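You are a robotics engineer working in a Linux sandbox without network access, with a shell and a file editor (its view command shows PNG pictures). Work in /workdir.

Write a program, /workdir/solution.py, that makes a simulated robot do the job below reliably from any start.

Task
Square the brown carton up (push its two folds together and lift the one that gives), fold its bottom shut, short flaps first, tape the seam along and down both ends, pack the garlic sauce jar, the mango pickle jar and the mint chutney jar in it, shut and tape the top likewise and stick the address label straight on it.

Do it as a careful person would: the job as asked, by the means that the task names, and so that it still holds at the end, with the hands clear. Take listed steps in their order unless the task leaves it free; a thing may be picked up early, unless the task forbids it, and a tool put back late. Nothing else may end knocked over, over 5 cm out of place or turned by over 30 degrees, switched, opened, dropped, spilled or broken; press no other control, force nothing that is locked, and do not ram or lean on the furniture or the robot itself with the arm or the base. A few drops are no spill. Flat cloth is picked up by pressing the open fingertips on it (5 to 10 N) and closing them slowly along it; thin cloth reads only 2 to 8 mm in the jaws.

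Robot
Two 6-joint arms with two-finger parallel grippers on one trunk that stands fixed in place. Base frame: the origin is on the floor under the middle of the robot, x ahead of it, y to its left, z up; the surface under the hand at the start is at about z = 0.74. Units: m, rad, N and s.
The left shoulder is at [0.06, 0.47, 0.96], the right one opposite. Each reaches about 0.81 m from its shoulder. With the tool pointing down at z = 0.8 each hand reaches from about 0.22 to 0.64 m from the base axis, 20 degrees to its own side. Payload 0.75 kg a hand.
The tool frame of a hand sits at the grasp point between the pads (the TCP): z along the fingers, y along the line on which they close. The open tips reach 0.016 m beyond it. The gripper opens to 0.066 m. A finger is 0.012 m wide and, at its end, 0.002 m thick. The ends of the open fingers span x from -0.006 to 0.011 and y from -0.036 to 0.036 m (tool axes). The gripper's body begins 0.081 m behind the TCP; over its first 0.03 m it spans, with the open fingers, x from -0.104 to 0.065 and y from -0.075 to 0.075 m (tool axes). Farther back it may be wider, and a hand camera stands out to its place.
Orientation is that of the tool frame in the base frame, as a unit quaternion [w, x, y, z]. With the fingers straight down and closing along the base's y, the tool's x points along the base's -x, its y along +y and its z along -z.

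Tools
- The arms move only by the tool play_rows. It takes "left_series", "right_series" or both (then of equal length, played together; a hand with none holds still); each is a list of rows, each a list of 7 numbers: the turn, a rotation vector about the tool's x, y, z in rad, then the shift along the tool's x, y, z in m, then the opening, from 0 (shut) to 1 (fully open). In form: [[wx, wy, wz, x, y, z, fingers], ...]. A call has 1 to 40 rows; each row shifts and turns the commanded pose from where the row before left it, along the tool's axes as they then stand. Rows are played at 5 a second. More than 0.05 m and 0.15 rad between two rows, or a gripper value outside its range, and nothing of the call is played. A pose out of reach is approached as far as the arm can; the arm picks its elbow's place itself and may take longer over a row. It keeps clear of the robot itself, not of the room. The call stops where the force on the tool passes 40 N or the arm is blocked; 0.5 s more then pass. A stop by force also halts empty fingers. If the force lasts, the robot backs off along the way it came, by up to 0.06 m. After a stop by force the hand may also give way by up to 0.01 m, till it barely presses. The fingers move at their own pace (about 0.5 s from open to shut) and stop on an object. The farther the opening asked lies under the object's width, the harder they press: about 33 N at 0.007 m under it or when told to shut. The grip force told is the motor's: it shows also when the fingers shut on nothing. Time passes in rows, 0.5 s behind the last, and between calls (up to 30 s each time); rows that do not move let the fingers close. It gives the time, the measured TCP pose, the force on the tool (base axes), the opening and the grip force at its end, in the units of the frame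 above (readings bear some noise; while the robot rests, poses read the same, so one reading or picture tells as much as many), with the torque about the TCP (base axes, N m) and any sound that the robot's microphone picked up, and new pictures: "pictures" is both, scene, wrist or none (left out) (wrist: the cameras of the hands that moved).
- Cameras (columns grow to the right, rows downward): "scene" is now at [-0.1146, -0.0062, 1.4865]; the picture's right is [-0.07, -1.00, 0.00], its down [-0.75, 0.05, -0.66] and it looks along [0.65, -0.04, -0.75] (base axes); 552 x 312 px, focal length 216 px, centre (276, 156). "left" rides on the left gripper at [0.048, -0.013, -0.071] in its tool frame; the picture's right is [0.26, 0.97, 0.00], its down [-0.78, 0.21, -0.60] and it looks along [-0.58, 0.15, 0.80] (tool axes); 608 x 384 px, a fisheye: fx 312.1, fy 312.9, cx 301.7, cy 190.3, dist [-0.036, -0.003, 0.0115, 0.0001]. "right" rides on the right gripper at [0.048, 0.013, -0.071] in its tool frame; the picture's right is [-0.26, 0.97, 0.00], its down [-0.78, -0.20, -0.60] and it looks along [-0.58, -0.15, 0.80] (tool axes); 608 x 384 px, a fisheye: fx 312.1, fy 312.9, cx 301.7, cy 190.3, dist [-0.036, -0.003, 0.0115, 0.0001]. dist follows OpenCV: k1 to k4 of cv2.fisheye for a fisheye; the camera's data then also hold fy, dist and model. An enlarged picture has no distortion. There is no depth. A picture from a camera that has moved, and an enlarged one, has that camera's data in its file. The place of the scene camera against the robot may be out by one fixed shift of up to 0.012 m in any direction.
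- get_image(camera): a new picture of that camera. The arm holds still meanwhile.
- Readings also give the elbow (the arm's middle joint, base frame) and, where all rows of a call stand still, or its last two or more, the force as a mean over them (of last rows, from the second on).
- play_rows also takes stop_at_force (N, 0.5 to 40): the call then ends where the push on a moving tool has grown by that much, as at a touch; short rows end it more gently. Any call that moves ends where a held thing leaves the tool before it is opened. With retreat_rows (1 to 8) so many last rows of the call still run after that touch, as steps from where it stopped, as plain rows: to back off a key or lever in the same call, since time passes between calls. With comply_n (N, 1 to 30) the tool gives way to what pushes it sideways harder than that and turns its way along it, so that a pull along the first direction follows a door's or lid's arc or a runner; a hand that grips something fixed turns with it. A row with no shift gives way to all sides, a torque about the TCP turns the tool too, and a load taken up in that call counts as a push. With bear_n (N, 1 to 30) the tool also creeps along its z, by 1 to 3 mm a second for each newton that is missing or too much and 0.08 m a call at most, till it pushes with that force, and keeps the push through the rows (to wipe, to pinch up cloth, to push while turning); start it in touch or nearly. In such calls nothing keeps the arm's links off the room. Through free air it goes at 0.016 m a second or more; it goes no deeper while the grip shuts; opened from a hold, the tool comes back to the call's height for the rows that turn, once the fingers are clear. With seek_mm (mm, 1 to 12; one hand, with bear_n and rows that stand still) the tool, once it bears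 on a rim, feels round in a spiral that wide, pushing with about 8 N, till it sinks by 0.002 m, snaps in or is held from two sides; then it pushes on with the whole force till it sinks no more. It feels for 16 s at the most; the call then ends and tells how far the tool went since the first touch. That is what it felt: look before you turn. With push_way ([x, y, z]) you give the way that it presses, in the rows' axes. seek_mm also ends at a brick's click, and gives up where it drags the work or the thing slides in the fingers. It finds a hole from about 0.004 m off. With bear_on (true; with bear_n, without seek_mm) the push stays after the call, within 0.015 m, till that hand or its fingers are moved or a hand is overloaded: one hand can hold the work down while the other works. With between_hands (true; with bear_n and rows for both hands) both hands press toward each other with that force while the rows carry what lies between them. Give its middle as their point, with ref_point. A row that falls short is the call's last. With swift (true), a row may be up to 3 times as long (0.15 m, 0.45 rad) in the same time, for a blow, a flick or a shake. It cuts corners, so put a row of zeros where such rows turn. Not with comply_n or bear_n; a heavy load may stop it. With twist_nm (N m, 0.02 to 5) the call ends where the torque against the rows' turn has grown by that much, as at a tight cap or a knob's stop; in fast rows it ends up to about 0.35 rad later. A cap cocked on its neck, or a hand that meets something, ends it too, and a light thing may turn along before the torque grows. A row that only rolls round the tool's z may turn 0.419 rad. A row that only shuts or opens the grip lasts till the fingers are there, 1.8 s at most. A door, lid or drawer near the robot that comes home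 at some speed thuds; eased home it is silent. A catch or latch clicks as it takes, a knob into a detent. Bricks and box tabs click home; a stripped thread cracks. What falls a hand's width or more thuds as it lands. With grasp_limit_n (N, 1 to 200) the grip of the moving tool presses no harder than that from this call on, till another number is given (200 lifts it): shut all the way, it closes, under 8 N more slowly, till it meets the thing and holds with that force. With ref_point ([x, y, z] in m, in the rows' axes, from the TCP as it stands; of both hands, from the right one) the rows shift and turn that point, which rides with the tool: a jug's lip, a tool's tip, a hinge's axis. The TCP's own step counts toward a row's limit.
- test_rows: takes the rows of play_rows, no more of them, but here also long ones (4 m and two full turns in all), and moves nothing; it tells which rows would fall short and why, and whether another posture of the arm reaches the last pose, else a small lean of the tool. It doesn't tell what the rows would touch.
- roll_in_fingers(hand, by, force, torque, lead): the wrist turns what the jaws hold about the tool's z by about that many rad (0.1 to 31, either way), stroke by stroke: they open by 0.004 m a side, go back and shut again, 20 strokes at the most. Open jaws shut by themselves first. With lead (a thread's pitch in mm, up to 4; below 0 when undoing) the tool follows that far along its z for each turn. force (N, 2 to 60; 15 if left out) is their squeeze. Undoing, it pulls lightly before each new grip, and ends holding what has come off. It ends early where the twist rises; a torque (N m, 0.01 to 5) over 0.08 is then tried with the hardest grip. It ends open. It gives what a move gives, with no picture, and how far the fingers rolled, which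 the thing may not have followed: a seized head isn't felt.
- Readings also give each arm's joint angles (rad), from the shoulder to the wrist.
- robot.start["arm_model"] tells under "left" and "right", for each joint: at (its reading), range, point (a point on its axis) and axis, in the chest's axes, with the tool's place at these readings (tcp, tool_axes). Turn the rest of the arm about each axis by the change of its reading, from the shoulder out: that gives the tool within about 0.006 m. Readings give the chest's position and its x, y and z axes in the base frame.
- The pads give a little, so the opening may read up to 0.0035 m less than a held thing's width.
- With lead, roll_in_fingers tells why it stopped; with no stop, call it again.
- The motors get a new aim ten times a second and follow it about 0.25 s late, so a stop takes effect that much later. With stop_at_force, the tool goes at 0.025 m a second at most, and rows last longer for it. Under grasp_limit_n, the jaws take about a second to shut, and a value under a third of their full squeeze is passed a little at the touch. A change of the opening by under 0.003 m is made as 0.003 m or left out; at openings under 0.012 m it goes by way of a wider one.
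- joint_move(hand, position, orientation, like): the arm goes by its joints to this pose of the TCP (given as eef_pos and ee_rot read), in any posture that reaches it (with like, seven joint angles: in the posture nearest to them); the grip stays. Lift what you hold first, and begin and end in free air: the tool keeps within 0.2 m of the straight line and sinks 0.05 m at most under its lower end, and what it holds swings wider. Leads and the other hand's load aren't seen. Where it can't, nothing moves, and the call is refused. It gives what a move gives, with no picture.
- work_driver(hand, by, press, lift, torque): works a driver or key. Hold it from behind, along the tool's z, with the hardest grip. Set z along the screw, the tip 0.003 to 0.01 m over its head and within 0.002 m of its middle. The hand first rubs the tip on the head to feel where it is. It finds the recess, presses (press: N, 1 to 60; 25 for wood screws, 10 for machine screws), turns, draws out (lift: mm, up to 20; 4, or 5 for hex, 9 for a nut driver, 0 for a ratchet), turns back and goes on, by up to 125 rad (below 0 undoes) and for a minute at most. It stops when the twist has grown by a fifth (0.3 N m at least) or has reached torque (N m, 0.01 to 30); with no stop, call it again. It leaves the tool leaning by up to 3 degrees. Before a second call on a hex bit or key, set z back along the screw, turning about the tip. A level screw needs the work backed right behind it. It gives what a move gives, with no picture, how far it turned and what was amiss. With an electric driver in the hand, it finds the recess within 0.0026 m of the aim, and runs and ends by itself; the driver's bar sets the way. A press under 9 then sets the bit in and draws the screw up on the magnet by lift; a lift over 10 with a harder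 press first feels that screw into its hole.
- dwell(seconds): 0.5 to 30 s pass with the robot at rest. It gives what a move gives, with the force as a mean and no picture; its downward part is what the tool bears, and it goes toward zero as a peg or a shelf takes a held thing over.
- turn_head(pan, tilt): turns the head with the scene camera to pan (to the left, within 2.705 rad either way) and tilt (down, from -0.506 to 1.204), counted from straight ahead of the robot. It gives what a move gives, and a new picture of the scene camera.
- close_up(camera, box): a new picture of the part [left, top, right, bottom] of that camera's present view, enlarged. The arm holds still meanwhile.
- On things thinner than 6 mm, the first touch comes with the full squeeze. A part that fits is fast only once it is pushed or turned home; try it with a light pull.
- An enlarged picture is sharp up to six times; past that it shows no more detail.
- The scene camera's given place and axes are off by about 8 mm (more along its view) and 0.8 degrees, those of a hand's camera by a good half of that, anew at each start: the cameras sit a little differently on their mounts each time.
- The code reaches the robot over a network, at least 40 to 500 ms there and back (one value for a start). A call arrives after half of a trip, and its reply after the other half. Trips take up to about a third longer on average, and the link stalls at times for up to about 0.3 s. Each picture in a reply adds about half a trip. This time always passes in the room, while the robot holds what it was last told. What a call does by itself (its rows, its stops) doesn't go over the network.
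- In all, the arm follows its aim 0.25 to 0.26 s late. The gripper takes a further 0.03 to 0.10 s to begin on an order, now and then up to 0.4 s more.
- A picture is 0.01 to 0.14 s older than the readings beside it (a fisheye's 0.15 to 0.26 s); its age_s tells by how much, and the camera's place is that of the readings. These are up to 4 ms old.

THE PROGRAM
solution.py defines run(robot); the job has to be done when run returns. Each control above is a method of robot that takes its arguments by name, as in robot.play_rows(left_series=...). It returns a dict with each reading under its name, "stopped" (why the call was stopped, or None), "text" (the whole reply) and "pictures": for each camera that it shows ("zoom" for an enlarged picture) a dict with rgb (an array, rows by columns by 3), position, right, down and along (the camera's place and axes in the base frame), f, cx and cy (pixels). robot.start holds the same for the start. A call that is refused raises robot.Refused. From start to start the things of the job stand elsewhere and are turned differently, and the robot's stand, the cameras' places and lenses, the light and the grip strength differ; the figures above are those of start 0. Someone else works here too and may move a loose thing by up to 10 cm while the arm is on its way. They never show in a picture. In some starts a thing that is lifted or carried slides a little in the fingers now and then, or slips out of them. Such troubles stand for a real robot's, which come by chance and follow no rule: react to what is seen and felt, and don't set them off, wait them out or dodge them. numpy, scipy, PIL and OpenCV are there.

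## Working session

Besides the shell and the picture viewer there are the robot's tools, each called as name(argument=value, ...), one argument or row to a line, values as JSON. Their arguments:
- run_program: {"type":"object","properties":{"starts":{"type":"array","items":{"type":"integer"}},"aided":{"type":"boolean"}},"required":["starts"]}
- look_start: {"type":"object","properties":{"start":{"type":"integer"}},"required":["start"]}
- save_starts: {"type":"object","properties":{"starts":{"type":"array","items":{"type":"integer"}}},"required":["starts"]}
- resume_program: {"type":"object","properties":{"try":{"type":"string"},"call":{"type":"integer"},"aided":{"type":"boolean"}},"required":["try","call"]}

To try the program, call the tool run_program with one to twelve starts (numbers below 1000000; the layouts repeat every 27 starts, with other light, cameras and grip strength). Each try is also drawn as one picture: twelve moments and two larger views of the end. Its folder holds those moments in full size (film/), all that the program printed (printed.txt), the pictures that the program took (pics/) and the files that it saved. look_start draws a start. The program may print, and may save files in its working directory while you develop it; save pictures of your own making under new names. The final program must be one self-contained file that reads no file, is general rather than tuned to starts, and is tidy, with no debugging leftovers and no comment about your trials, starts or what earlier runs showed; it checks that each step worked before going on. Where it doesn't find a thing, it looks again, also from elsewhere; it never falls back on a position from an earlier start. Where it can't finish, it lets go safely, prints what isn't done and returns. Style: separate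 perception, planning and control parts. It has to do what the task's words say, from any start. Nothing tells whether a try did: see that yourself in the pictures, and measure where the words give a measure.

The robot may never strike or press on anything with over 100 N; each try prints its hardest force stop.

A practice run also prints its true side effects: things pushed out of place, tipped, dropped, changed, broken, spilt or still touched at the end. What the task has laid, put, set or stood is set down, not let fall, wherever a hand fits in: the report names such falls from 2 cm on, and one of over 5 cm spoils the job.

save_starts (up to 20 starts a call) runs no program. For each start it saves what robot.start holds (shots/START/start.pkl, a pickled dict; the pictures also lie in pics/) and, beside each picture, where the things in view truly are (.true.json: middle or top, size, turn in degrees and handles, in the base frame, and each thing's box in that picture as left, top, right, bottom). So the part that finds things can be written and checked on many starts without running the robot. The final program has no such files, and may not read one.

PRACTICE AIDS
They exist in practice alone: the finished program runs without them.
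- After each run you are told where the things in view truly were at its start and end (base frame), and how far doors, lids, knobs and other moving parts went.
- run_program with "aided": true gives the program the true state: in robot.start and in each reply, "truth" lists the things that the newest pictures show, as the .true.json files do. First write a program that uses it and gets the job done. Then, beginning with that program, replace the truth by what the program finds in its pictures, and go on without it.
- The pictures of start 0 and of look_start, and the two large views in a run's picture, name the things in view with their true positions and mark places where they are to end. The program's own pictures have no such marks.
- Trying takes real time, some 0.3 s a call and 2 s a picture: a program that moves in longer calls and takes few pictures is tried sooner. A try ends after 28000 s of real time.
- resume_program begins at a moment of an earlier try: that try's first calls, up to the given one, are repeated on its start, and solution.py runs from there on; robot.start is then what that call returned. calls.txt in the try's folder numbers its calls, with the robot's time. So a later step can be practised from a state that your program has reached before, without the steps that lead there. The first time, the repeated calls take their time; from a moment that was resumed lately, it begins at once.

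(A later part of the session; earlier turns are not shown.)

```bash
cd /workdir; ls; cat cfg.json; cat solution.py; wc -l src/*
```

```text
__pycache__
build
build.py
cfg.json
dev.py
dry.py
fake.py
film.sh
last.sh
lib.py
mont.py
pics
rp.py
runs
shots
solution.py
src
start0
tmp
wrap.py
{"hook":"/workdir/tmp/h4.py","troubles":6,"limit":2000}
import sys
sys.path.insert(0, '/workdir')
from wrap import run
      0 src/__pycache__
    211 src/a_geometry.py
    260 src/b_control.py
    135 src/c_space.py
    766 src/d_plan.py
    504 src/e_see.py
    223 src/f_table.py
    687 src/g_job.py
   2786 totalwc: src/__pycache__: Is a directory
```

```bash
cd /workdir; cat dry.py; cat tmp/ed.py; cat build.py; cat wrap.py; cat tmp/h4.py
```

```text
"""Kinematic dry run with believed perception: python3 dry.py LAYOUT.."""
import sys,os,json,pickle,time
import wrap
from wrap import *
class Fake:
    class Refused(Exception):pass
    def __init__(s,n):
        s.start=pickle.load(open(f'/workdir/shots/{n}/start.pkl','rb'));s.t=0
        s.th={t['name']:t for c in('left','right','scene') for t in json.load(open(f'/workdir/shots/{n}/pics/000_{c}.true.json'))['things']}
        for k in range(102,113):
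            if k%27==n and os.path.exists(f'/workdir/runs/081_start{k}/cal.pkl'):s.th={**pickle.load(open(f'/workdir/runs/081_start{k}/cal.pkl','rb'))['truth'],**s.th}
        import glob
        for d in sorted(glob.glob('/workdir/runs/0[89][569]*_start*')+glob.glob('/workdir/runs/09*_start*')):
            if int(d.split('start')[1])%27==n and os.path.exists(d+'/replies.pkl'):
                with open(d+'/replies.pkl','rb') as f:
                    for _ in range(8):
                        r=pickle.load(f)[3]
                        if not isinstance(r,str):s.th={**{t['name']:t for t in r.get('truth',[])},**s.th}
                break
        s.th.setdefault('carton leaflet',dict(name='carton leaflet',centre=[0.8,-0.1,0],yaw=-90))
        if 'red tape gun' not in s.th:print('no gun');s.th['red tape gun']=dict(name='red tape gun',centre=[0.477,-0.486,0],yaw=10)
        s.q={h:np.array(s.start[h+'_joint angles'])[[0,1,3,4,5,6]] for h in HANDS};s.g={h:1 for h in HANDS}
        s.T={h:forward(h,s.q[h]) for h in HANDS};s.m=dict(s.q)
    def reply(s,**k):
        r=dict(time_s=round(s.t,1),stopped=None,text='heard: rip',pictures={})
        for h in HANDS:
            T=forward(h,s.m[h]);x,y,z,w=Rotation.from_matrix(T[:3,:3]).as_quat()
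            r.update({h+'_eef_pos':list(T[:3,3]),h+'_ee_rot':[w,x,y,z],h+'_finger_gap':max(s.g[h]*JAW,G.width.get(h,0)),h+'_joint angles':list(np.insert(s.m[h],2,0))})
        r.update(k);return r
    def play_rows(s,left_series=None,right_series=None,**k):
        for h,rows in zip(HANDS,(left_series,right_series)):
            for r in rows or []:
                assert len(rows)<=40 and np.linalg.norm(r[:3])<=0.15 and np.linalg.norm(r[3:6])<=0.05 and 0<=r[6]<=1,r
                s.T[h]=s.T[h]@pose(r[3:6],rot_exp(r[:3]));q=inverse(h,s.T[h],s.q[h])
                if not within_limits(q,0):log('LIMIT',h,q);continue
                if np.abs(q-s.q[h]).max()>0.7:log('JUMP',h,s.q[h],q)
                s.q[h]=q;s.g[h]=r[6];sag,band=joint_lag(h,q);s.m[h]=np.clip(s.m[h],q+sag-band,q+sag+band)
                if r[6]>0.1:G.width[h]=0
        s.t+=0.2*len(left_series or right_series)+0.9
        return s.reply()
    def joint_move(s,hand,position,orientation,like=None):
        w,x,y,z=orientation;s.T[hand]=pose(position,Rotation.from_quat([x,y,z,w]).as_matrix());s.q[hand]=inverse(hand,s.T[hand],np.array(like)[[0,1,3,4,5,6]]);s.t+=0.9;return s.reply()
    def dwell(s,seconds):s.t+=seconds;return s.reply()
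G.width={};G.save=False
def look_round(s):
    s.home();th=G.robot.r.th;t=s.table;P=lambda n,z,dy=0:pose([*th[n]['centre'][:2],z],rot(Z,th[n]['yaw']+dy))
    t.edge=pickle.load(open('/workdir/tmp/edges.pkl','rb'))[G.n][0] if os.path.exists('/workdir/tmp/edges.pkl') else 0.25
    t.gun=s.gun_place=P('red tape gun',GUN_HEIGHT);t.label=P('address label',TABLE+LABEL_HEIGHT,90);t.board=P('preserves board',TABLE)
    t.leaflet=P('carton leaflet',TABLE,90);t.leaflet=t.leaflet@pose([-0.088,0,0],np.eye(3))
    t.jars={n:np.array(th[n]['centre'])-0.033*Z for n in LIDS}
    K=true_carton(list(th.values()))[0];t.carton=lying_flat(K[:3,3],yaw_of(K[:3,0]));log(desc(t.carton),t.edge,short(t.leaflet),yaw_of(t.leaflet[:3,0]),yaw_of(t.label[:3,0]))
    s.eyes.look=lambda *a:None
    class Cal:mount=lambda s,h:None
    s.eyes.calibration=Cal()
Job.look_round=look_round
Table.find_grip=lambda s,g:drooped(g,8)
Table.seam_is_taped=lambda s:True
def push(s,key,feel,times=1.0,shift=(0,0)):
    goal,p=s.at(key,*shift);s.arms.trace(right=s.arms.bearing('right',[goal],p*times,s.spot),speed=0.04);return True
Roller.push=push
def find_carton(s,*a):s.perhaps=();log('carton',desc(s.carton))
Table.find_carton=find_carton;Table.carton_is_still=lambda s:True
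Table.find_jar=Table.find_gun=Table.find_label=lambda *a:0.0
Table.label_at=lambda *a:None;Table.jar_stands=lambda *a:True;Table.confirm_label=lambda *a:None
_g=Arms.grasp
def grasp(s,hand,name,least,most,*a,**k):G.width[hand]=(least+most)/2;return _g(s,hand,name,least,most,*a,**k)
Arms.grasp=grasp
Job.lift_fold=lambda s,tube:(20,0.048)
if __name__=='__main__':
    for n in map(int,sys.argv[1:]):
        os.makedirs(f'/workdir/tmp/dry{n}',exist_ok=True);os.chdir(f'/workdir/tmp/dry{n}');G.out=open('log.txt','w');G.n=n;G.step=0;G.order=-1;G.depth=0;print('layout',n);run(Fake(n),{'until':99})
def sub(f,a,b):
    f='/workdir/src/'+f;s=open(f).read();assert s.count(a)==1,(f,a,s.count(a));open(f,'w').write(s.replace(a,b))
def cut(f,a,b,new):
    f='/workdir/src/'+f;s=open(f).read();assert s.count(a)==1,(f,a,s.count(a));i=s.index(a);j=s.index(b,i) if b else len(s);open(f,'w').write(s[:i]+new+s[j:])
"""build.py [final]: concatenates src/*.py into build/sol.py; with 'final' also into solution.py"""
import glob,re,sys,os
parts=[re.sub(r'(?m)^from [a-z]_\w+ import \*\n','',open(f).read()).strip('\n') for f in sorted(glob.glob('/workdir/src/*.py'),key=lambda f:{'b':'f2'}.get(os.path.basename(f)[0],os.path.basename(f)[0]+'1'))]
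text='\n\n\n'.join(parts)+'\n'
os.makedirs('/workdir/build',exist_ok=True);open('/workdir/build/sol.py','w').write(text)
if 'final' in sys.argv:open('/workdir/solution.py','w').write(text)
print(len(text.split('\n')),'lines')
"""Development wrapper round build/sol.py: logs, saves states (st/CALL.pkl), resumes (cfg.json), records replies for replay."""
import sys,json,pickle,time,os,traceback,functools
sys.path.insert(0,os.environ.get('SOL','/workdir/build'))
import sol
from sol import *
np.set_printoptions(precision=4,suppress=True,linewidth=190)
class G:robot=None;job=None;step=0;depth=0;out=None;save=True
def log(*a):
    r=G.robot;line='%4d %5.0f '%(r.n,r.t)+'  '*G.depth+' '.join(map(str,a))
    if G.out is None:G.out=open('log.txt','a')
    G.out.write(line+'\n');G.out.flush()
class Proxy:
    def __init__(s,robot,n=0):
        s.r=robot;s.start=robot.start;s.Refused=robot.Refused;s.n=n;s.t=0;s.truth={};s.now=[];s.note(robot.start);s.rec=None
        if G.save:s.rec=open('replies.pkl','wb');s.record('start',{},robot.start)
    def record(s,name,kw,r):
        if s.rec:pickle.dump((s.n,name,kw,r if isinstance(r,str) else {**r,'pictures':{k:{a:b for a,b in v.items() if a!='rgb'} for k,v in (r.get('pictures') or {}).items()}}),s.rec);s.rec.flush()
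    def note(s,r):
        s.t=r.get('time_s',s.t)
        if r.get('truth'):s.now=r['truth'];s.truth.update({t['name']:t for t in s.now})
    def __getattr__(s,name):
        def call(**kw):
            if s.t>getattr(G,'limit',1e9):raise Stop
            s.n+=1
            try:r=getattr(s.r,name)(**kw)
            except s.Refused as e:log('REFUSED',name,str(e)[:200]);s.record(name,kw,str(e));raise
            s.note(r);s.record(name,kw,r)
            if r.get('stopped'):log('STOPPED',r['stopped'][:200])
            h=[x for x in re.findall(r'heard: (.*)',r.get('text','')) if x!='rip']
            if h:log('heard',*h)
            return r
        return call
class Pk(pickle.Pickler):
    def persistent_id(s,o):
        if isinstance(o,Proxy):return 'robot'
        if isinstance(o,np.ndarray) and o.size>50000:return ('a',o.shape)
class Gone:pass
class Un(pickle.Unpickler):
    def find_class(s,m,n):
        try:return super().find_class(m,n)
        except AttributeError:return Gone
    def persistent_load(s,p):return G.robot if p=='robot' else np.zeros(p[1],np.uint8)
def save():
    if G.save:
        os.makedirs('st',exist_ok=True)
        with open('st/%d.pkl'%G.robot.n,'wb') as f:Pk(f).dump((G.job,G.step,G.robot.n,G.robot.truth))
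def true_carton(truth):
    L={t['name'][13:]:t for t in truth if t['name'].startswith('brown carton') and 'inside' not in t['name']}
    sq=[t['now'] if n!='back wall' else 180-t['now'] for n,t in L.items() if n in('left wall','right wall','back wall')]
    if not sq:return None
    th=np.radians(sq[0]);e=np.array([np.cos(th),-np.sin(th),0])*0.07
    mid={'':np.array([0,0.0018,0])-e,'front':np.array([0,0.0018,0])-e,'back':e-[0,0.0018,0],'left':np.array([-0.1068,0,0]),'right':np.array([0.1068,0,0])}
    M=[];P=[]
    for n,t in L.items():
        w=n.split()
        if not w or w[1]=='wall':M.append(mid[w[0] if w else '']);P.append(t['centre'])
        else:M.append(mid[w[0]]+Z*0.0505*(1 if w[1]=='top' else -1));P.append(t['pivot'])
    M=np.array(M);P=np.array(P);U,S,V=np.linalg.svd((P-P.mean(0)).T@(M-M.mean(0)));R=U@np.diag([1,1,np.linalg.det(U@V)])@V
    return pose(P.mean(0)-R@M.mean(0),R),sq[0],{''.join(w[0] for w in n.split()[:2]):round(t['now']) for n,t in L.items() if 'flap' in n and abs(t['now'])>1}
def mm(v):return '('+' '.join('%.0f'%(x*1e3) for x in v)+')'
def desc(c):return '%s y%.1f sq%.0f %s up%s lo%s'%(mm(c.middle()),c.yaw(),c.square,'stands' if c.stands() else 'lies',[int(round(a)) for a in c.upper],[int(round(a)) for a in c.lower])
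def truth_line():
    t=true_carton(G.robot.now)
    return '' if t is None else '| TRUE %s y%.1f z%s sq%.0f %s'%(mm(t[0][:3,3]),yaw_of(t[0][:3,0]),t[0][:3,2].round(2),t[1],' '.join('%s%d'%kv for kv in sorted(t[2].items())))
def thing(name):
    t=[t for t in G.robot.now if t['name']==name]
    return '| TRUE %s y%.1f tilt%g'%(mm(t[0]['centre']),t[0]['yaw'],t[0]['tilt']) if t else ''
def short(a):
    if isinstance(a,Way):return '%s:%s:%.2f'%(a.hand[0],re.sub(r'np\.\w+|\s','',str(a.note))[:40] if not isinstance(a.note,(np.ndarray,Tube)) else '',a.merit)
    if isinstance(a,Carton):return desc(a)
    if isinstance(a,Station):return [k for k,v in vars(sol).items() if v is a][0]
    if isinstance(a,np.ndarray):return mm(a[:3,3]) if a.shape==(4,4) else mm(a) if a.shape==(3,) else '.'
    if isinstance(a,(list,tuple)):return '['+' '.join(short(x) for x in a[:4])+']'
    if isinstance(a,(float,np.floating)):return '%.4g'%a
    return str(a) if isinstance(a,(str,int,bool,np.bool_,type(None))) else '.'
def watch(cls,name,after=None,enter=False,saves=False):
    if not hasattr(cls,name):return
    f=getattr(cls,name)
    @functools.wraps(f)
    def g(s,*a,**k):
        if enter:log('>',name,*map(short,a));G.depth+=1
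        t0=time.process_time()
        try:r=f(s,*a,**k)
        finally:G.depth-=enter
        dt=time.process_time()-t0
        if after:
            x=after(s,r,*a,**k)
            if x is not None:log(name,x,'[%.0fs]'%dt if dt>3 else '')
        if saves:save()
        return r
    setattr(cls,name,g)
for n in 'bring carry fold_shorts hook_longs fold_longs take_jar stand_jar take_gun lay_gun peel_label recover give_up start move_gun_aside withdraw'.split():watch(Job,n,enter=True)
watch(Table,'find_carton',lambda s,r,*a,**k:desc(s.carton)+' '+truth_line(),saves=True)
watch(Table,'carton_is_still',lambda s,r:None if r else 'NO '+truth_line())
watch(Table,'find_jar',lambda s,r,name,hand=None:'%s %s %s moved %.1f %s'%(name,hand,mm(s.jars[name]),r*1e3,thing(name)))
watch(Table,'find_gun',lambda s,r,hand=None:'%s %s y%.1f moved %.1f %s'%(hand,mm(s.gun[:3,3]),yaw_of(s.gun[:3,0]),r*1e3,thing('red tape gun')))
watch(Table,'find_label',lambda s,r,hand=None:'%s %s y%.1f moved %.1f %s'%(hand,mm(s.label[:3,3]),yaw_of(s.label[:3,0]),r*1e3,thing('address label')))
watch(Table,'confirm_label',lambda s,r,place:'%s y%.1f %s'%(mm(place[:3,3]),yaw_of(place[:3,0]),thing('address label')))
watch(Station,'place',lambda s,r,*a:short(r))
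watch(Calibration,'add',lambda s,r,name,*a:None if r else name+' not found')
watch(Job,'look_round',lambda s,r:'zero L%s R%s looks %d'%(*(np.degrees(s.arms.arm[h].zero).round(1) for h in HANDS),len(s.eyes.calibration.looks)))
watch(Job,'touch_folds',lambda s,r,tube,sq:'slack %s right z %.1f miss %.1f'%(mm(tube.slack),(s.arms.spot('right',tube.TIPS['right'])[2]-TABLE)*1e3,s.arms.miss('right')[2]*1e3))
watch(Job,'lift_fold',lambda s,r,*a:'%s below %.4f'%(r,s.below_fold))
def beta(r):return np.degrees(np.arctan2(r[0,2],-r[2,2]))
def true_grip(arms,near):
    T=arms.pose('right');TG=true_gun(G.robot.now,T@np.linalg.inv(near));return None if TG is None else np.linalg.inv(TG)@T
def gdesc(g):return 'none' if g is None else '%s beta %.1f roller-in-hand %s'%(mm(g[:3,3]),beta(g),mm(apply(np.linalg.inv(g),ROLLER)))
def roller_line(ro):
    G.robot.now=ro.arms.reading.get('truth',[]);TG=true_gun(G.robot.now,ro.arms.pose('right')@np.linalg.inv(ro.grip));tc=true_carton(G.robot.now)
    s='felt (%.0f 0 %.0f) gap %.4f'%(ro.deeper*1e3,ro.aside*1e3,ro.arms.gap('right'))
    if TG is None or tc is None:return s
    R=tc[0][:3,:3]*np.sign(np.diag(tc[0][:3,:3].T@ro.lid.T[:3,:3]));p=R.T@(apply(TG,ROLLER)-tc[0][:3,3])-HALF[2]*Z
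    return s+' TRUE roller %s axis %s carton %s y%.1f'%(mm(p),(R.T@TG[:3,2]).round(2),mm(tc[0][:3,3]),yaw_of(R[:,0]))
watch(Table,'find_grip',lambda s,r,g:gdesc(r)+' | TRUE '+gdesc(true_grip(s.eyes.arms,r)))
watch(Roller,'push',lambda s,r,key,feel,times=1,shift=(0,0):'roll (%.0f %.0f) x%g rips %d %s %s n%d'%(key[0]*1e3,key[1]*1e3,times,r,roller_line(s),mm(shift),s.arms.heard.count('rip')))
watch(Job,'lay_strip',lambda s,r:r,enter=True)
watch(Table,'seam_is_taped',lambda s,r:'find_tape %s'%r)
watch(Table,'jar_stands',lambda s,r,foot,hand:"%s %s %s"%(r,mm(foot),min((thing(n) for n in LIDS if thing(n)),key=lambda t:np.abs(np.array(re.findall(r"-?\d+",t)[:2],float)-foot[:2]*1e3).sum(),default="")))
watch(Arms,'grasp',lambda s,r,hand,name,*a,**k:'%s %s gap %.4f miss %s'%(hand,name,s.gap(hand),mm(s.miss(hand))))
watch(Arms,'settle',lambda s,r,hand,*a,**k:None if r or (np.linalg.norm(s.miss(hand))<0.003 and 'along' not in k) else '%s FAILED miss %s'%(hand,mm(s.miss(hand))))
class Stop(BaseException):pass
_attempt=Job.attempt
def attempt(s,name,step,*a,**k):
    i=G.order=getattr(G,'order',-1)+1
    if i<G.step:return True
    if i>=G.until:raise Stop
    G.step=i;log('==',name);save();ok=_attempt(s,name,step,*a,**k);G.times.append('%d:%.0f'%(i,G.robot.t));return ok
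Job.attempt=attempt
def _print(*a):
    log('PRINT',*a);print('[%d]'%G.robot.n,*[str(x)[:110] for x in a]);G.most=getattr(G,'most',99)-1
    if G.most<0:raise Stop
sol.print=_print
def run(robot,cfg=None):
    cfg=cfg or json.load(open('/workdir/cfg.json'));G.until=cfg.get('until',99);G.times=[];G.robot=Proxy(robot);print(time.strftime('%H:%M:%S'),end=' ')
    p=robot.start.get('pictures',{}).get('zoom')
    G.most=cfg.get('troubles',5);G.limit=cfg.get('limit',1500)
    if 'resumes' in cfg:
        for c in cfg['resumes']:
            d,n=c['at'];d='/workdir/runs/'+d
            with open(d+'/replies.pkl','rb') as f:
                while True:
                    rec=pickle.load(f)
                    if rec[0]==n:break
            if abs(float([l for l in open(d+'/calls.txt') if l.split()[0]==str(n)][0].split()[1])-robot.start['time_s'])<0.06 and (p is None or np.allclose(np.r_[rec[3]['pictures']['zoom']['along'],rec[3]['pictures']['zoom']['f']],np.r_[p['along'],p['f']])):cfg={**c,'resume':'%s/st/%d.pkl'%(d,n)};G.until=cfg.get('until',99);break
        else:raise SystemError('no state')
    if cfg.get('hook'):exec(open(cfg['hook']).read(),globals())
    try:
        if cfg.get('resume'):
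            G.job,G.step,G.robot.n,G.robot.truth=Un(open(cfg['resume'],'rb')).load();G.step=cfg.get('step',G.step)
            if cfg.get('first'):exec(cfg['first'],{**globals(),'job':G.job})
        else:G.job=Job(G.robot)
        G.job.run()
    except Stop:
        log('stop')
        if G.order==G.until:G.step=G.until;save()
    except Exception:log('CRASH',traceback.format_exc());print('CRASH',traceback.format_exc()[-400:])
    print('steps',*G.times,'cpu %.0f'%time.process_time(),time.strftime('%H:%M:%S'))

def step_log(cls,name,line):
    """log a line after each call of an Arms method"""
    watch(cls,name,lambda s,r,*a,**k:line(s))
def lidline(arms):
    Ti=np.linalg.inv(Lid(G.job.table.carton).T);G.robot.now=arms.reading.get('truth',[])
    return ' '.join('%s e%s F%s g%.0f'%(h[0],mm(Ti[:3,:3]@arms.miss(h)),np.round(arms.reading[h+'_wrist_force']).astype(int),arms.gap(h)*1e3) for h in HANDS)+re.sub(r'z\[.*?\]','',truth_line())
def true_gun(truth,near):
    """The gun's true pose, from its truth record and a pose near it."""
    t=[t for t in truth if t['name']=='red tape gun']
    if not t:return None
    t=t[0];box=CORNERS*np.array(t['size'])/2
    from scipy.optimize import least_squares
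    def at(x):return pose(x[:3],near[:3,:3]@rot_exp(x[3:]))
    def res(x):
        T=at(x);z=apply(T,box)[:,2]
        return np.r_[(x[:3]-t['centre'])/3e-4,(apply(T,[-0.0935,-0.0172,0])-t['handles'][0])/3e-4,(np.array([z.min(),z.max()])-t['foot_top_z'])/3e-4,(np.degrees(np.arccos(min(T[2,2],1)))-t['tilt'])/.3,((yaw_of(T[:3,0])-t['yaw']+180)%360-180)*np.hypot(*T[:2,0])/.3]
    s=least_squares(res,np.r_[t['centre'],0,0,0]);return at(s.x)
watch(Arms,'swing',lambda s,r,**k:None if max(np.abs(s.joints(h)-s.arm[h].aim).max() for h in HANDS)<0.25 else 'POSTURE OFF %s'%[(s.joints(h)-s.arm[h].aim).round(2) for h in HANDS])
watch(Arms,'_pass_straight_wrist',lambda s,r,*a:'hop')
def line(arms):
    Ti=np.linalg.inv(Lid(G.job.table.carton).T);G.robot.now=arms.reading.get('truth',[]);t=true_carton(G.robot.now)
    return ' '.join('%s%s g%.0f'%(h[0],mm(Ti[:3,:3]@arms.miss(h)),arms.gap(h)*1e3) for h in HANDS)+(' | %s y%.1f z%s sq%.0f %s'%(mm(Ti[:3,:3]@(t[0][:3,3]-G.job.table.carton.middle())),yaw_of(t[0][:3,0]),t[0][:3,2].round(2),t[1],' '.join('%s%d'%kv for kv in sorted(t[2].items()))) if t else '')
def traced(name):
    f=getattr(Job,name)
    def g(s,*a,**k):
        G.lid=getattr(G,'lid',0)+1
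        try:return f(s,*a,**k)
        finally:G.lid-=1
    setattr(Job,name,g)
for n in ('hook_longs','fold_longs'):traced(n)
watch(Arms,'trace',lambda s,r,*a,**k:line(s) if getattr(G,'lid',0) else None)
```

```bash
cd /workdir; sed -n 1,360p src/g_job.py
```

```text
from b_control import *
from f_table import *

# ======================================================================
# Control: moving about the table
# ======================================================================

class Worker:
    """Moves the hands about the table without touching what is known to be on it."""

    def __init__(self, robot):
        self.arms = Arms(robot)
        self.eyes = Eyes(robot, self.arms)
        self.table = Table(self.eyes)

    def balls(self, hand, q=None, opening=0.0):
        arm = self.arms.arm[hand]
        return arm_balls(hand, arm.aim if q is None else q, max(opening, self.arms.gap(hand) / JAW), arm.load)

    def routes(self, goals, grips):
        """Free routes to these joint angles for one arm after the other, in the order given."""
        blocks = self.table.all_blocks() + [TABLE_TOP]
        where, routes = {h: self.arms.arm[h].aim for h in HANDS}, {}
        for h, goal in goals:
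            other = self.balls(OTHER[h], where[OTHER[h]], grips[OTHER[h]])

            def gap(q):
                balls = self.balls(h, q, grips[h])
                return min(room_gap(balls, blocks), own_gap(h, balls), ball_gap(balls, other))

            routes[h], where[h] = find_route(where[h], goal, gap), goal
        return routes

    def go(self, left=None, right=None, grips=None):
        """Bring the arms to these joint angles by free ways, together where that is safe. Fingers that hold something stay shut."""
        goals = [(h, q) for h, q in zip(HANDS, (left, right)) if q is not None]
        grips = {h: arm.opening if arm.holds else (grips or {}).get(h, arm.opening) for h, arm in self.arms.arm.items()}
        try:
            routes = self.routes(goals, grips)
        except Trouble:
            routes = self.routes(goals[::-1], grips)
        swept = [np.vstack([self.balls(h, q, grips[h]) for a, b in zip([self.arms.arm[h].aim] + r, r) for q in between(a, b, 0.2)])
                 for h, r in routes.items()]
        for turn in [routes] if len(routes) == 2 and ball_gap(*swept) > 0.02 else [{h: r} for h, r in routes.items()]:
            self.arms.swing(**turn, grips=grips)

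    def away(self, hand):
        return np.abs(self.arms.arm[hand].aim - postures(hand, HOME[hand])[0]).max() > 0.1

    def home(self, *hands):
        self.go(**{h: postures(h, HOME[h])[0] for h in hands or HANDS if self.away(h)})

    def start(self, *ways, exact=True):
        """Bring the hands to where these ways begin."""
        self.go(**{way.hand: way.path[0] for way in ways}, grips={way.hand: way.grips[0] for way in ways})
        for way in ways if exact else ():
            self.arms.settle(way.hand, within=0.002, tries=3)

    def lead(self, ways, first, last=None, speed=0.06):
        """Lead the hands through a stretch of their ways."""
        self.arms.trace(**{way.hand: way.poses[first:last] for way in ways}, speed=speed, grips={way.hand: way.grips[first:last] for way in ways})

    def press(self, hand, T, force):
        """Touch down at a pose and bear on it."""
        self.arms.trace(**{hand: [T] + self.arms.bearing(hand, [T], -force * Z)}, speed=0.045)

    def approach(self, name, plan, find, hover):
        """Bring a hand along its way to a thing, up to the pose hover(way). It looks again as it goes, since things get moved."""
        way = best_way(plan(), "the " + name)
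        for _ in range(5):
            self.start(way)
            hand, moved = way.hand, find(way.hand)
            old, way = way, best_way(plan(), "the " + name, way)
            if moved < 0.02 and way.begins_like(old):
                self.arms.move(**{hand: hover(way)}, speed=0.12)
                self.arms.settle(hand)
                if find(hand) < 0.007:
                    return way
                self.arms.move(**{hand: way.poses[0]}, speed=0.12)
                way = best_way(plan(), "the " + name, way)
        raise Trouble(f"the {name} does not stay where it is seen")

    def meet_carton(self, plan, exact=True):
        """Bring the hands to the start of the first ways that a plan gives. If the carton is moved meanwhile, plan again."""
        table = self.table
        for _ in range(3):
            before, ways = table.carton, plan()
            self.start(*ways[:2], exact=exact)
            if table.carton_is_still():
                return ways
            self.home()
            table.find_carton()
            if alike(before.K, table.carton.K):
                self.start(*ways[:2], exact=exact)
                return ways
        raise Trouble("the carton does not stay where it is seen")

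    def withdraw(self, *hands):
        """Draw hands back and up from wherever they are, together."""
        arms, ways = self.arms, {}
        arms.rest(*hands)
        for hand in hands:
            if arms.arm[hand].holds in (None, "carton"):
                arms.release(hand, min(arms.gap(hand) / JAW + 0.3, 1.0))
            T, q = arms.aim(hand), arms.arm[hand].aim
            for back, up in ((0.02 if arms.arm[hand].holds else 0.05, 0.08), (0.02, 0.1), (0.05, 0.05), (0.0, 0.06), (0.03, 0.02)):
                poses = [T] + [shifted(T, -back * T[:3, 2] + rise * Z) for rise in (0.005, up)]
                path = joint_path(hand, q, [blend(a, b, t) for a, b in zip(poses, poses[1:]) for t in np.linspace(0.1, 1, 10)], 0.01, 0.3)
                if path and hand not in ways:
                    ways[hand] = poses[1:]
        if ways:
            arms.trace(**ways, speed=0.08)


class Roller:
    """Leads the tape gun's roller over the carton. It feels where the card truly is, and hears the tape come off the roll."""

    # Where else to push when no tape sticks, across and along the way: the gun may have slid in the fingers.
    TRIES = ((0, 0.005), (0, 0.01), (0, -0.006), (0.011, 0.003), (-0.011, 0.003), (0.022, 0.003), (-0.022, 0.003))

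    def __init__(self, arms, lid, grip):
        self.arms, self.lid, self.grip = arms, lid, grip
        self.spot, self.gap = apply(np.linalg.inv(grip), ROLLER), arms.gap("right")
        self.aside, self.deeper = 0.006, 0.0  # The gun's head gives way toward the near side when it is pushed.
        self.misses, self.depths = 0, []
        arms.heard = []

    def torn(self):
        return "snap" in self.arms.heard

    def lead(self, keys, speed=0.05):
        """Lead the roller through the air."""
        self.deeper = 0.0
        self.arms.trace(right=[shifted(T, self.aside * self.lid.T[:3, 1]) for T in self.lid.stroke(self.grip, keys)[0]], speed=speed)

    def at(self, key, across=0.0, along=0.0):
        """The hand's pose with the roller on the card near a key of the way, and the push there."""
        (T,), (push,), side = *self.lid.stroke(self.grip, [key]), self.lid.T[:3, 1]
        return shifted(T, (self.aside + across) * side + along * np.cross(side, unit(push)) + self.deeper * unit(push)), push

    def hop(self, *places):
        """Lift the roller off the card and pass over these places."""
        self.arms.trace(right=[shifted(T, -0.012 * unit(push)) for T, push in places], speed=0.05)

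    def push(self, key, feel, times=1.0, shift=(0.0, 0.0)):
        """Roll to a key and push there so many times as hard as it says. Gives whether tape was heard to stick.

        The gun prises the jaws apart when it is pushed as hard as they can hold."""
        arms, rips = self.arms, self.arms.heard.count("rip")
        for _ in range(3):
            goal, push = self.at(key, *shift)
            arms.trace(right=arms.bearing("right", [goal], push * times, self.spot), speed=0.04)
            off, prised = arms.spot("right", self.spot) - apply(goal, self.spot), arms.gap("right") - self.gap
            beyond = off @ unit(push)
            if prised > 0.0025 or abs(self.deeper) > 0.03 or np.linalg.norm(off) > 0.02 + abs(beyond):
                raise Trouble("the gun's roller does not run as it should")
            self.depths.append(self.deeper + beyond)
            if not feel or -0.002 < beyond < (0.002 if prised < 0.001 else 1.0):
                break
            self.deeper += np.clip(beyond, -0.006, 0.008)
        return arms.heard.count("rip") > rips

    def stick(self, key, feel):
        """Stick one length of tape down. Gives whether it was heard to."""
        if self.push(key, feel):
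            return True
        for last, shift in zip(((0, 0),) + self.TRIES, self.TRIES):
            self.hop(self.at(key, *last), self.at(key, *shift))
            if self.push(key, feel, 1.2, shift):
                self.aside += shift[0]
                return True
        self.hop(self.at(key, *self.TRIES[-1]), self.at(key))
        return False

    def lay(self, keys):
        """Lay a length of tape at each key, rolling from one to the next. Gives how many have stuck.

        At the last key before an edge the roller could run over it, so it does not feel for the card there."""
        count = 0
        for key in keys:
            stuck = self.stick(key, key not in (self.lid.UP[-1], self.lid.TOP[-1]))
            count, self.misses = count + stuck, 0 if stuck else self.misses + 1
            if self.misses > 2:
                raise Trouble("the tape does not stick")
        return count

    def stamp(self, keys):
        """Lay a length of tape at each key down the last wall, hopping from one to the next. Gives how many have stuck.

        The gun turns a little in the fingers, and its roller is then lower than it is read to be. That shows in how high
        it has seemed to run over the top, and in how deep it seems to press into the wall."""
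        count, last, rise = 0, None, np.clip(0.0025 - 1.1 * np.median(self.depths[-3:]), 0, 0.012)
        for x, z, *rest in keys:
            key = (x, z + rise + (0.7 * self.depths[-1] if last else 0), *rest)
            if last:
                self.hop(self.at(last), self.at(key))
            count, last = count + self.lay([key]), key
        return count


# ======================================================================
# Control: the job
# ======================================================================

class Job(Worker):
    """The steps of the job. Each goes by what is seen, so it can be taken again after trouble."""

    def __init__(self, robot):
        super().__init__(robot)
        self.gun_place = self.gun_grip = self.jar_slant = self.label_flip = None
        self.below_fold, self.chance = 0.001, np.random.default_rng(1)

    def steps(self):
        return [("looking the table over", self.look_round), ("squaring the carton up", self.square_up),
                ("folding the bottom shut", self.fold), ("taping the bottom", self.tape),
                ("turning the carton over", self.turn_over), ("packing the jars", self.pack),
                ("folding the top shut", self.fold), ("taping the top", lambda: self.tape(last=True)),
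                ("sticking the label on", self.stick_label)]

    def run(self):
        steps = self.steps()
        for i, (name, step) in enumerate(steps):
            if not self.attempt(name, step):
                self.give_up()
                return print("Not done: " + ", ".join(name for name, _ in steps[i:]))
        print("The carton is packed, taped and labelled.")

    def attempt(self, name, step, tries=5):
        for turn in range(tries):
            try:
                if turn:
                    self.recover()
                step()
                return True
            except (Trouble, self.arms.robot.Refused) as trouble:
                print(f"Trouble in {name}: {trouble}")
        return False

    def let_go(self):
        """Get clear, and put down what the hands hold where it came from."""
        if any(map(self.away, HANDS)):
            self.withdraw(*filter(self.away, HANDS))
        for hand, name in zip(HANDS, self.arms.held()):
            if name in self.table.jars:
                self.home(OTHER[hand])
                self.stand_jar(hand, self.table.jars[name], self.jar_slant)
            elif name == "tape gun":
                self.lay_gun(self.table.gun)
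        self.home()

    def recover(self):
        self.let_go()
        if self.table.carton is not None:
            self.table.find_all()

    def give_up(self):
        try:
            self.let_go()
            if self.gun_place is not None and apart(self.table.gun, self.gun_place)[0] > 0.03:
                self.take_gun()
                self.lay_gun(self.gun_place)
                self.home()
        except (Trouble, self.arms.robot.Refused) as trouble:
            print(f"Trouble in letting go: {trouble}")

    # ---- looking round

    def look_round(self):
        """Find the things, and from views of the flat carton learn where the cameras and hands truly are."""
        arms, eyes, table = self.arms, self.eyes, self.table
        self.home()
        eyes.open()
        table.survey()
        calibration = eyes.calibration
        calibration.seen_carton = table.carton
        calibration.add("scene", None, table.view_of_carton())
        for hand in HANDS:
            arms.set_zero(hand, np.zeros(6))
            for _ in range(3):
                for q in plan_views(hand, calibration.mount(hand), table.carton.middle(), table.all_blocks(), self.balls(OTHER[hand]), self.chance):
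                    self.go(**{hand: q})
                    arms.dwell(0.5)
                    calibration.add(hand, eyes.joints(hand), eyes.look(hand))
                if calibration.count(hand) >= 6:
                    break
            self.home(hand)
        calibration.drop_strays()
        table.survey()
        if not alike(table.carton.K, calibration.carton().K, 0.4) or min(map(calibration.count, HANDS)) < 5:
            raise Trouble("the views of the carton do not agree")
        for hand in HANDS:
            arms.set_zero(hand, calibration.zero(hand))
        self.gun_place = table.gun

    # ---- moving the carton

    def bring(self, station):
        """See that the carton is where a kind of work can be done on it."""
        table, least = self.table, 0.75 * station.enough
        for _ in range(4):
            here = station.merit(table.carton, table.blocks(), table.edge)
            if here > least:
                return
            goal, merit = station.place(table.carton, table.blocks(), table.edge)
            if here > 0 >= merit:
                return
            if merit < 0.6 * station.enough and self.move_gun_aside():
                continue
            if merit <= 0:
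                raise Trouble("there is no place for the carton where the hands can work on it")
            self.carry(goal)
            least = min(0.05, merit / 2)
        raise Trouble("the carton does not come to its place")

    def carry(self, goal):
        """Bring the carton to a goal: under the fingertips, or by a flap."""
        arms, table = self.arms, self.table
        ways = self.meet_carton(lambda: plan_move(table.carton, goal, table.blocks()), exact=not table.carton.slides())
        if table.carton.slides():
            arms.move(*(shifted(way.poses[1], 0.01 * Z) for way in ways), speed=0.08)
            arms.trace(*(arms.bearing(way.hand, way.poses[1:2], -7.0 * Z) for way in ways), speed=0.045)
            table.expect(goal, table.carton)
            arms.trace(*(arms.bearing(way.hand, way.poses[2:-1], -7.0 * Z) for way in ways), speed=0.06)
        else:
            way, hand = ways[0], ways[0].hand
            arms.move(**{hand: way.poses[1]}, speed=0.08)
            arms.grasp(hand, "carton", 0.0012, 0.006)
            table.expect(goal.upright(), table.carton)
            arms.trace(**{hand: [shifted(T, 0.004 * Z) for T in way.poses[1:-1]]}, speed=0.12)
            arms.move(**{hand: way.poses[-2]}, speed=0.05)
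            arms.release(hand, way.grips[0])
        arms.move(**{way.hand: way.poses[-1] for way in ways}, speed=0.1)
        self.home()
        table.find_carton()

    def turn_over(self):
        """Lay the carton on its side between both hands, then stand it on its shut end."""
        arms, table = self.arms, self.table
        if table.carton.stands() and min(table.carton.lower) < 45:
            self.bring(TURNING)
            goal = plan_turning(table.carton, table.blocks(), table.edge)
            end = goal.but(K=shifted(goal.K, 0.005 * Z))
            ways = self.meet_carton(lambda: plan_roll(table.carton.path_to(end, -90), table.blocks()))
            pushes = np.array([c.K[:3, 0] * 10.0 * (gap == 0) for c, gap in squeeze_steps(table.carton.path_to(end, -90))])
            table.expect(goal, table.carton)
            arms.trace(*(arms.bearing(way.hand, way.poses, side * pushes)[1:] for way, side in zip(ways, (1, -1))), speed=0.07)
            self.home()
            table.find_carton()
            if table.carton.stands():
                raise Trouble("the carton has not turned")
        self.bring(PACKING)

    # ---- squaring up

    def square_up(self):
        table = self.table
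        for _ in range(6):
            if table.carton.square > 76:
                return
            if table.carton.flat():
```

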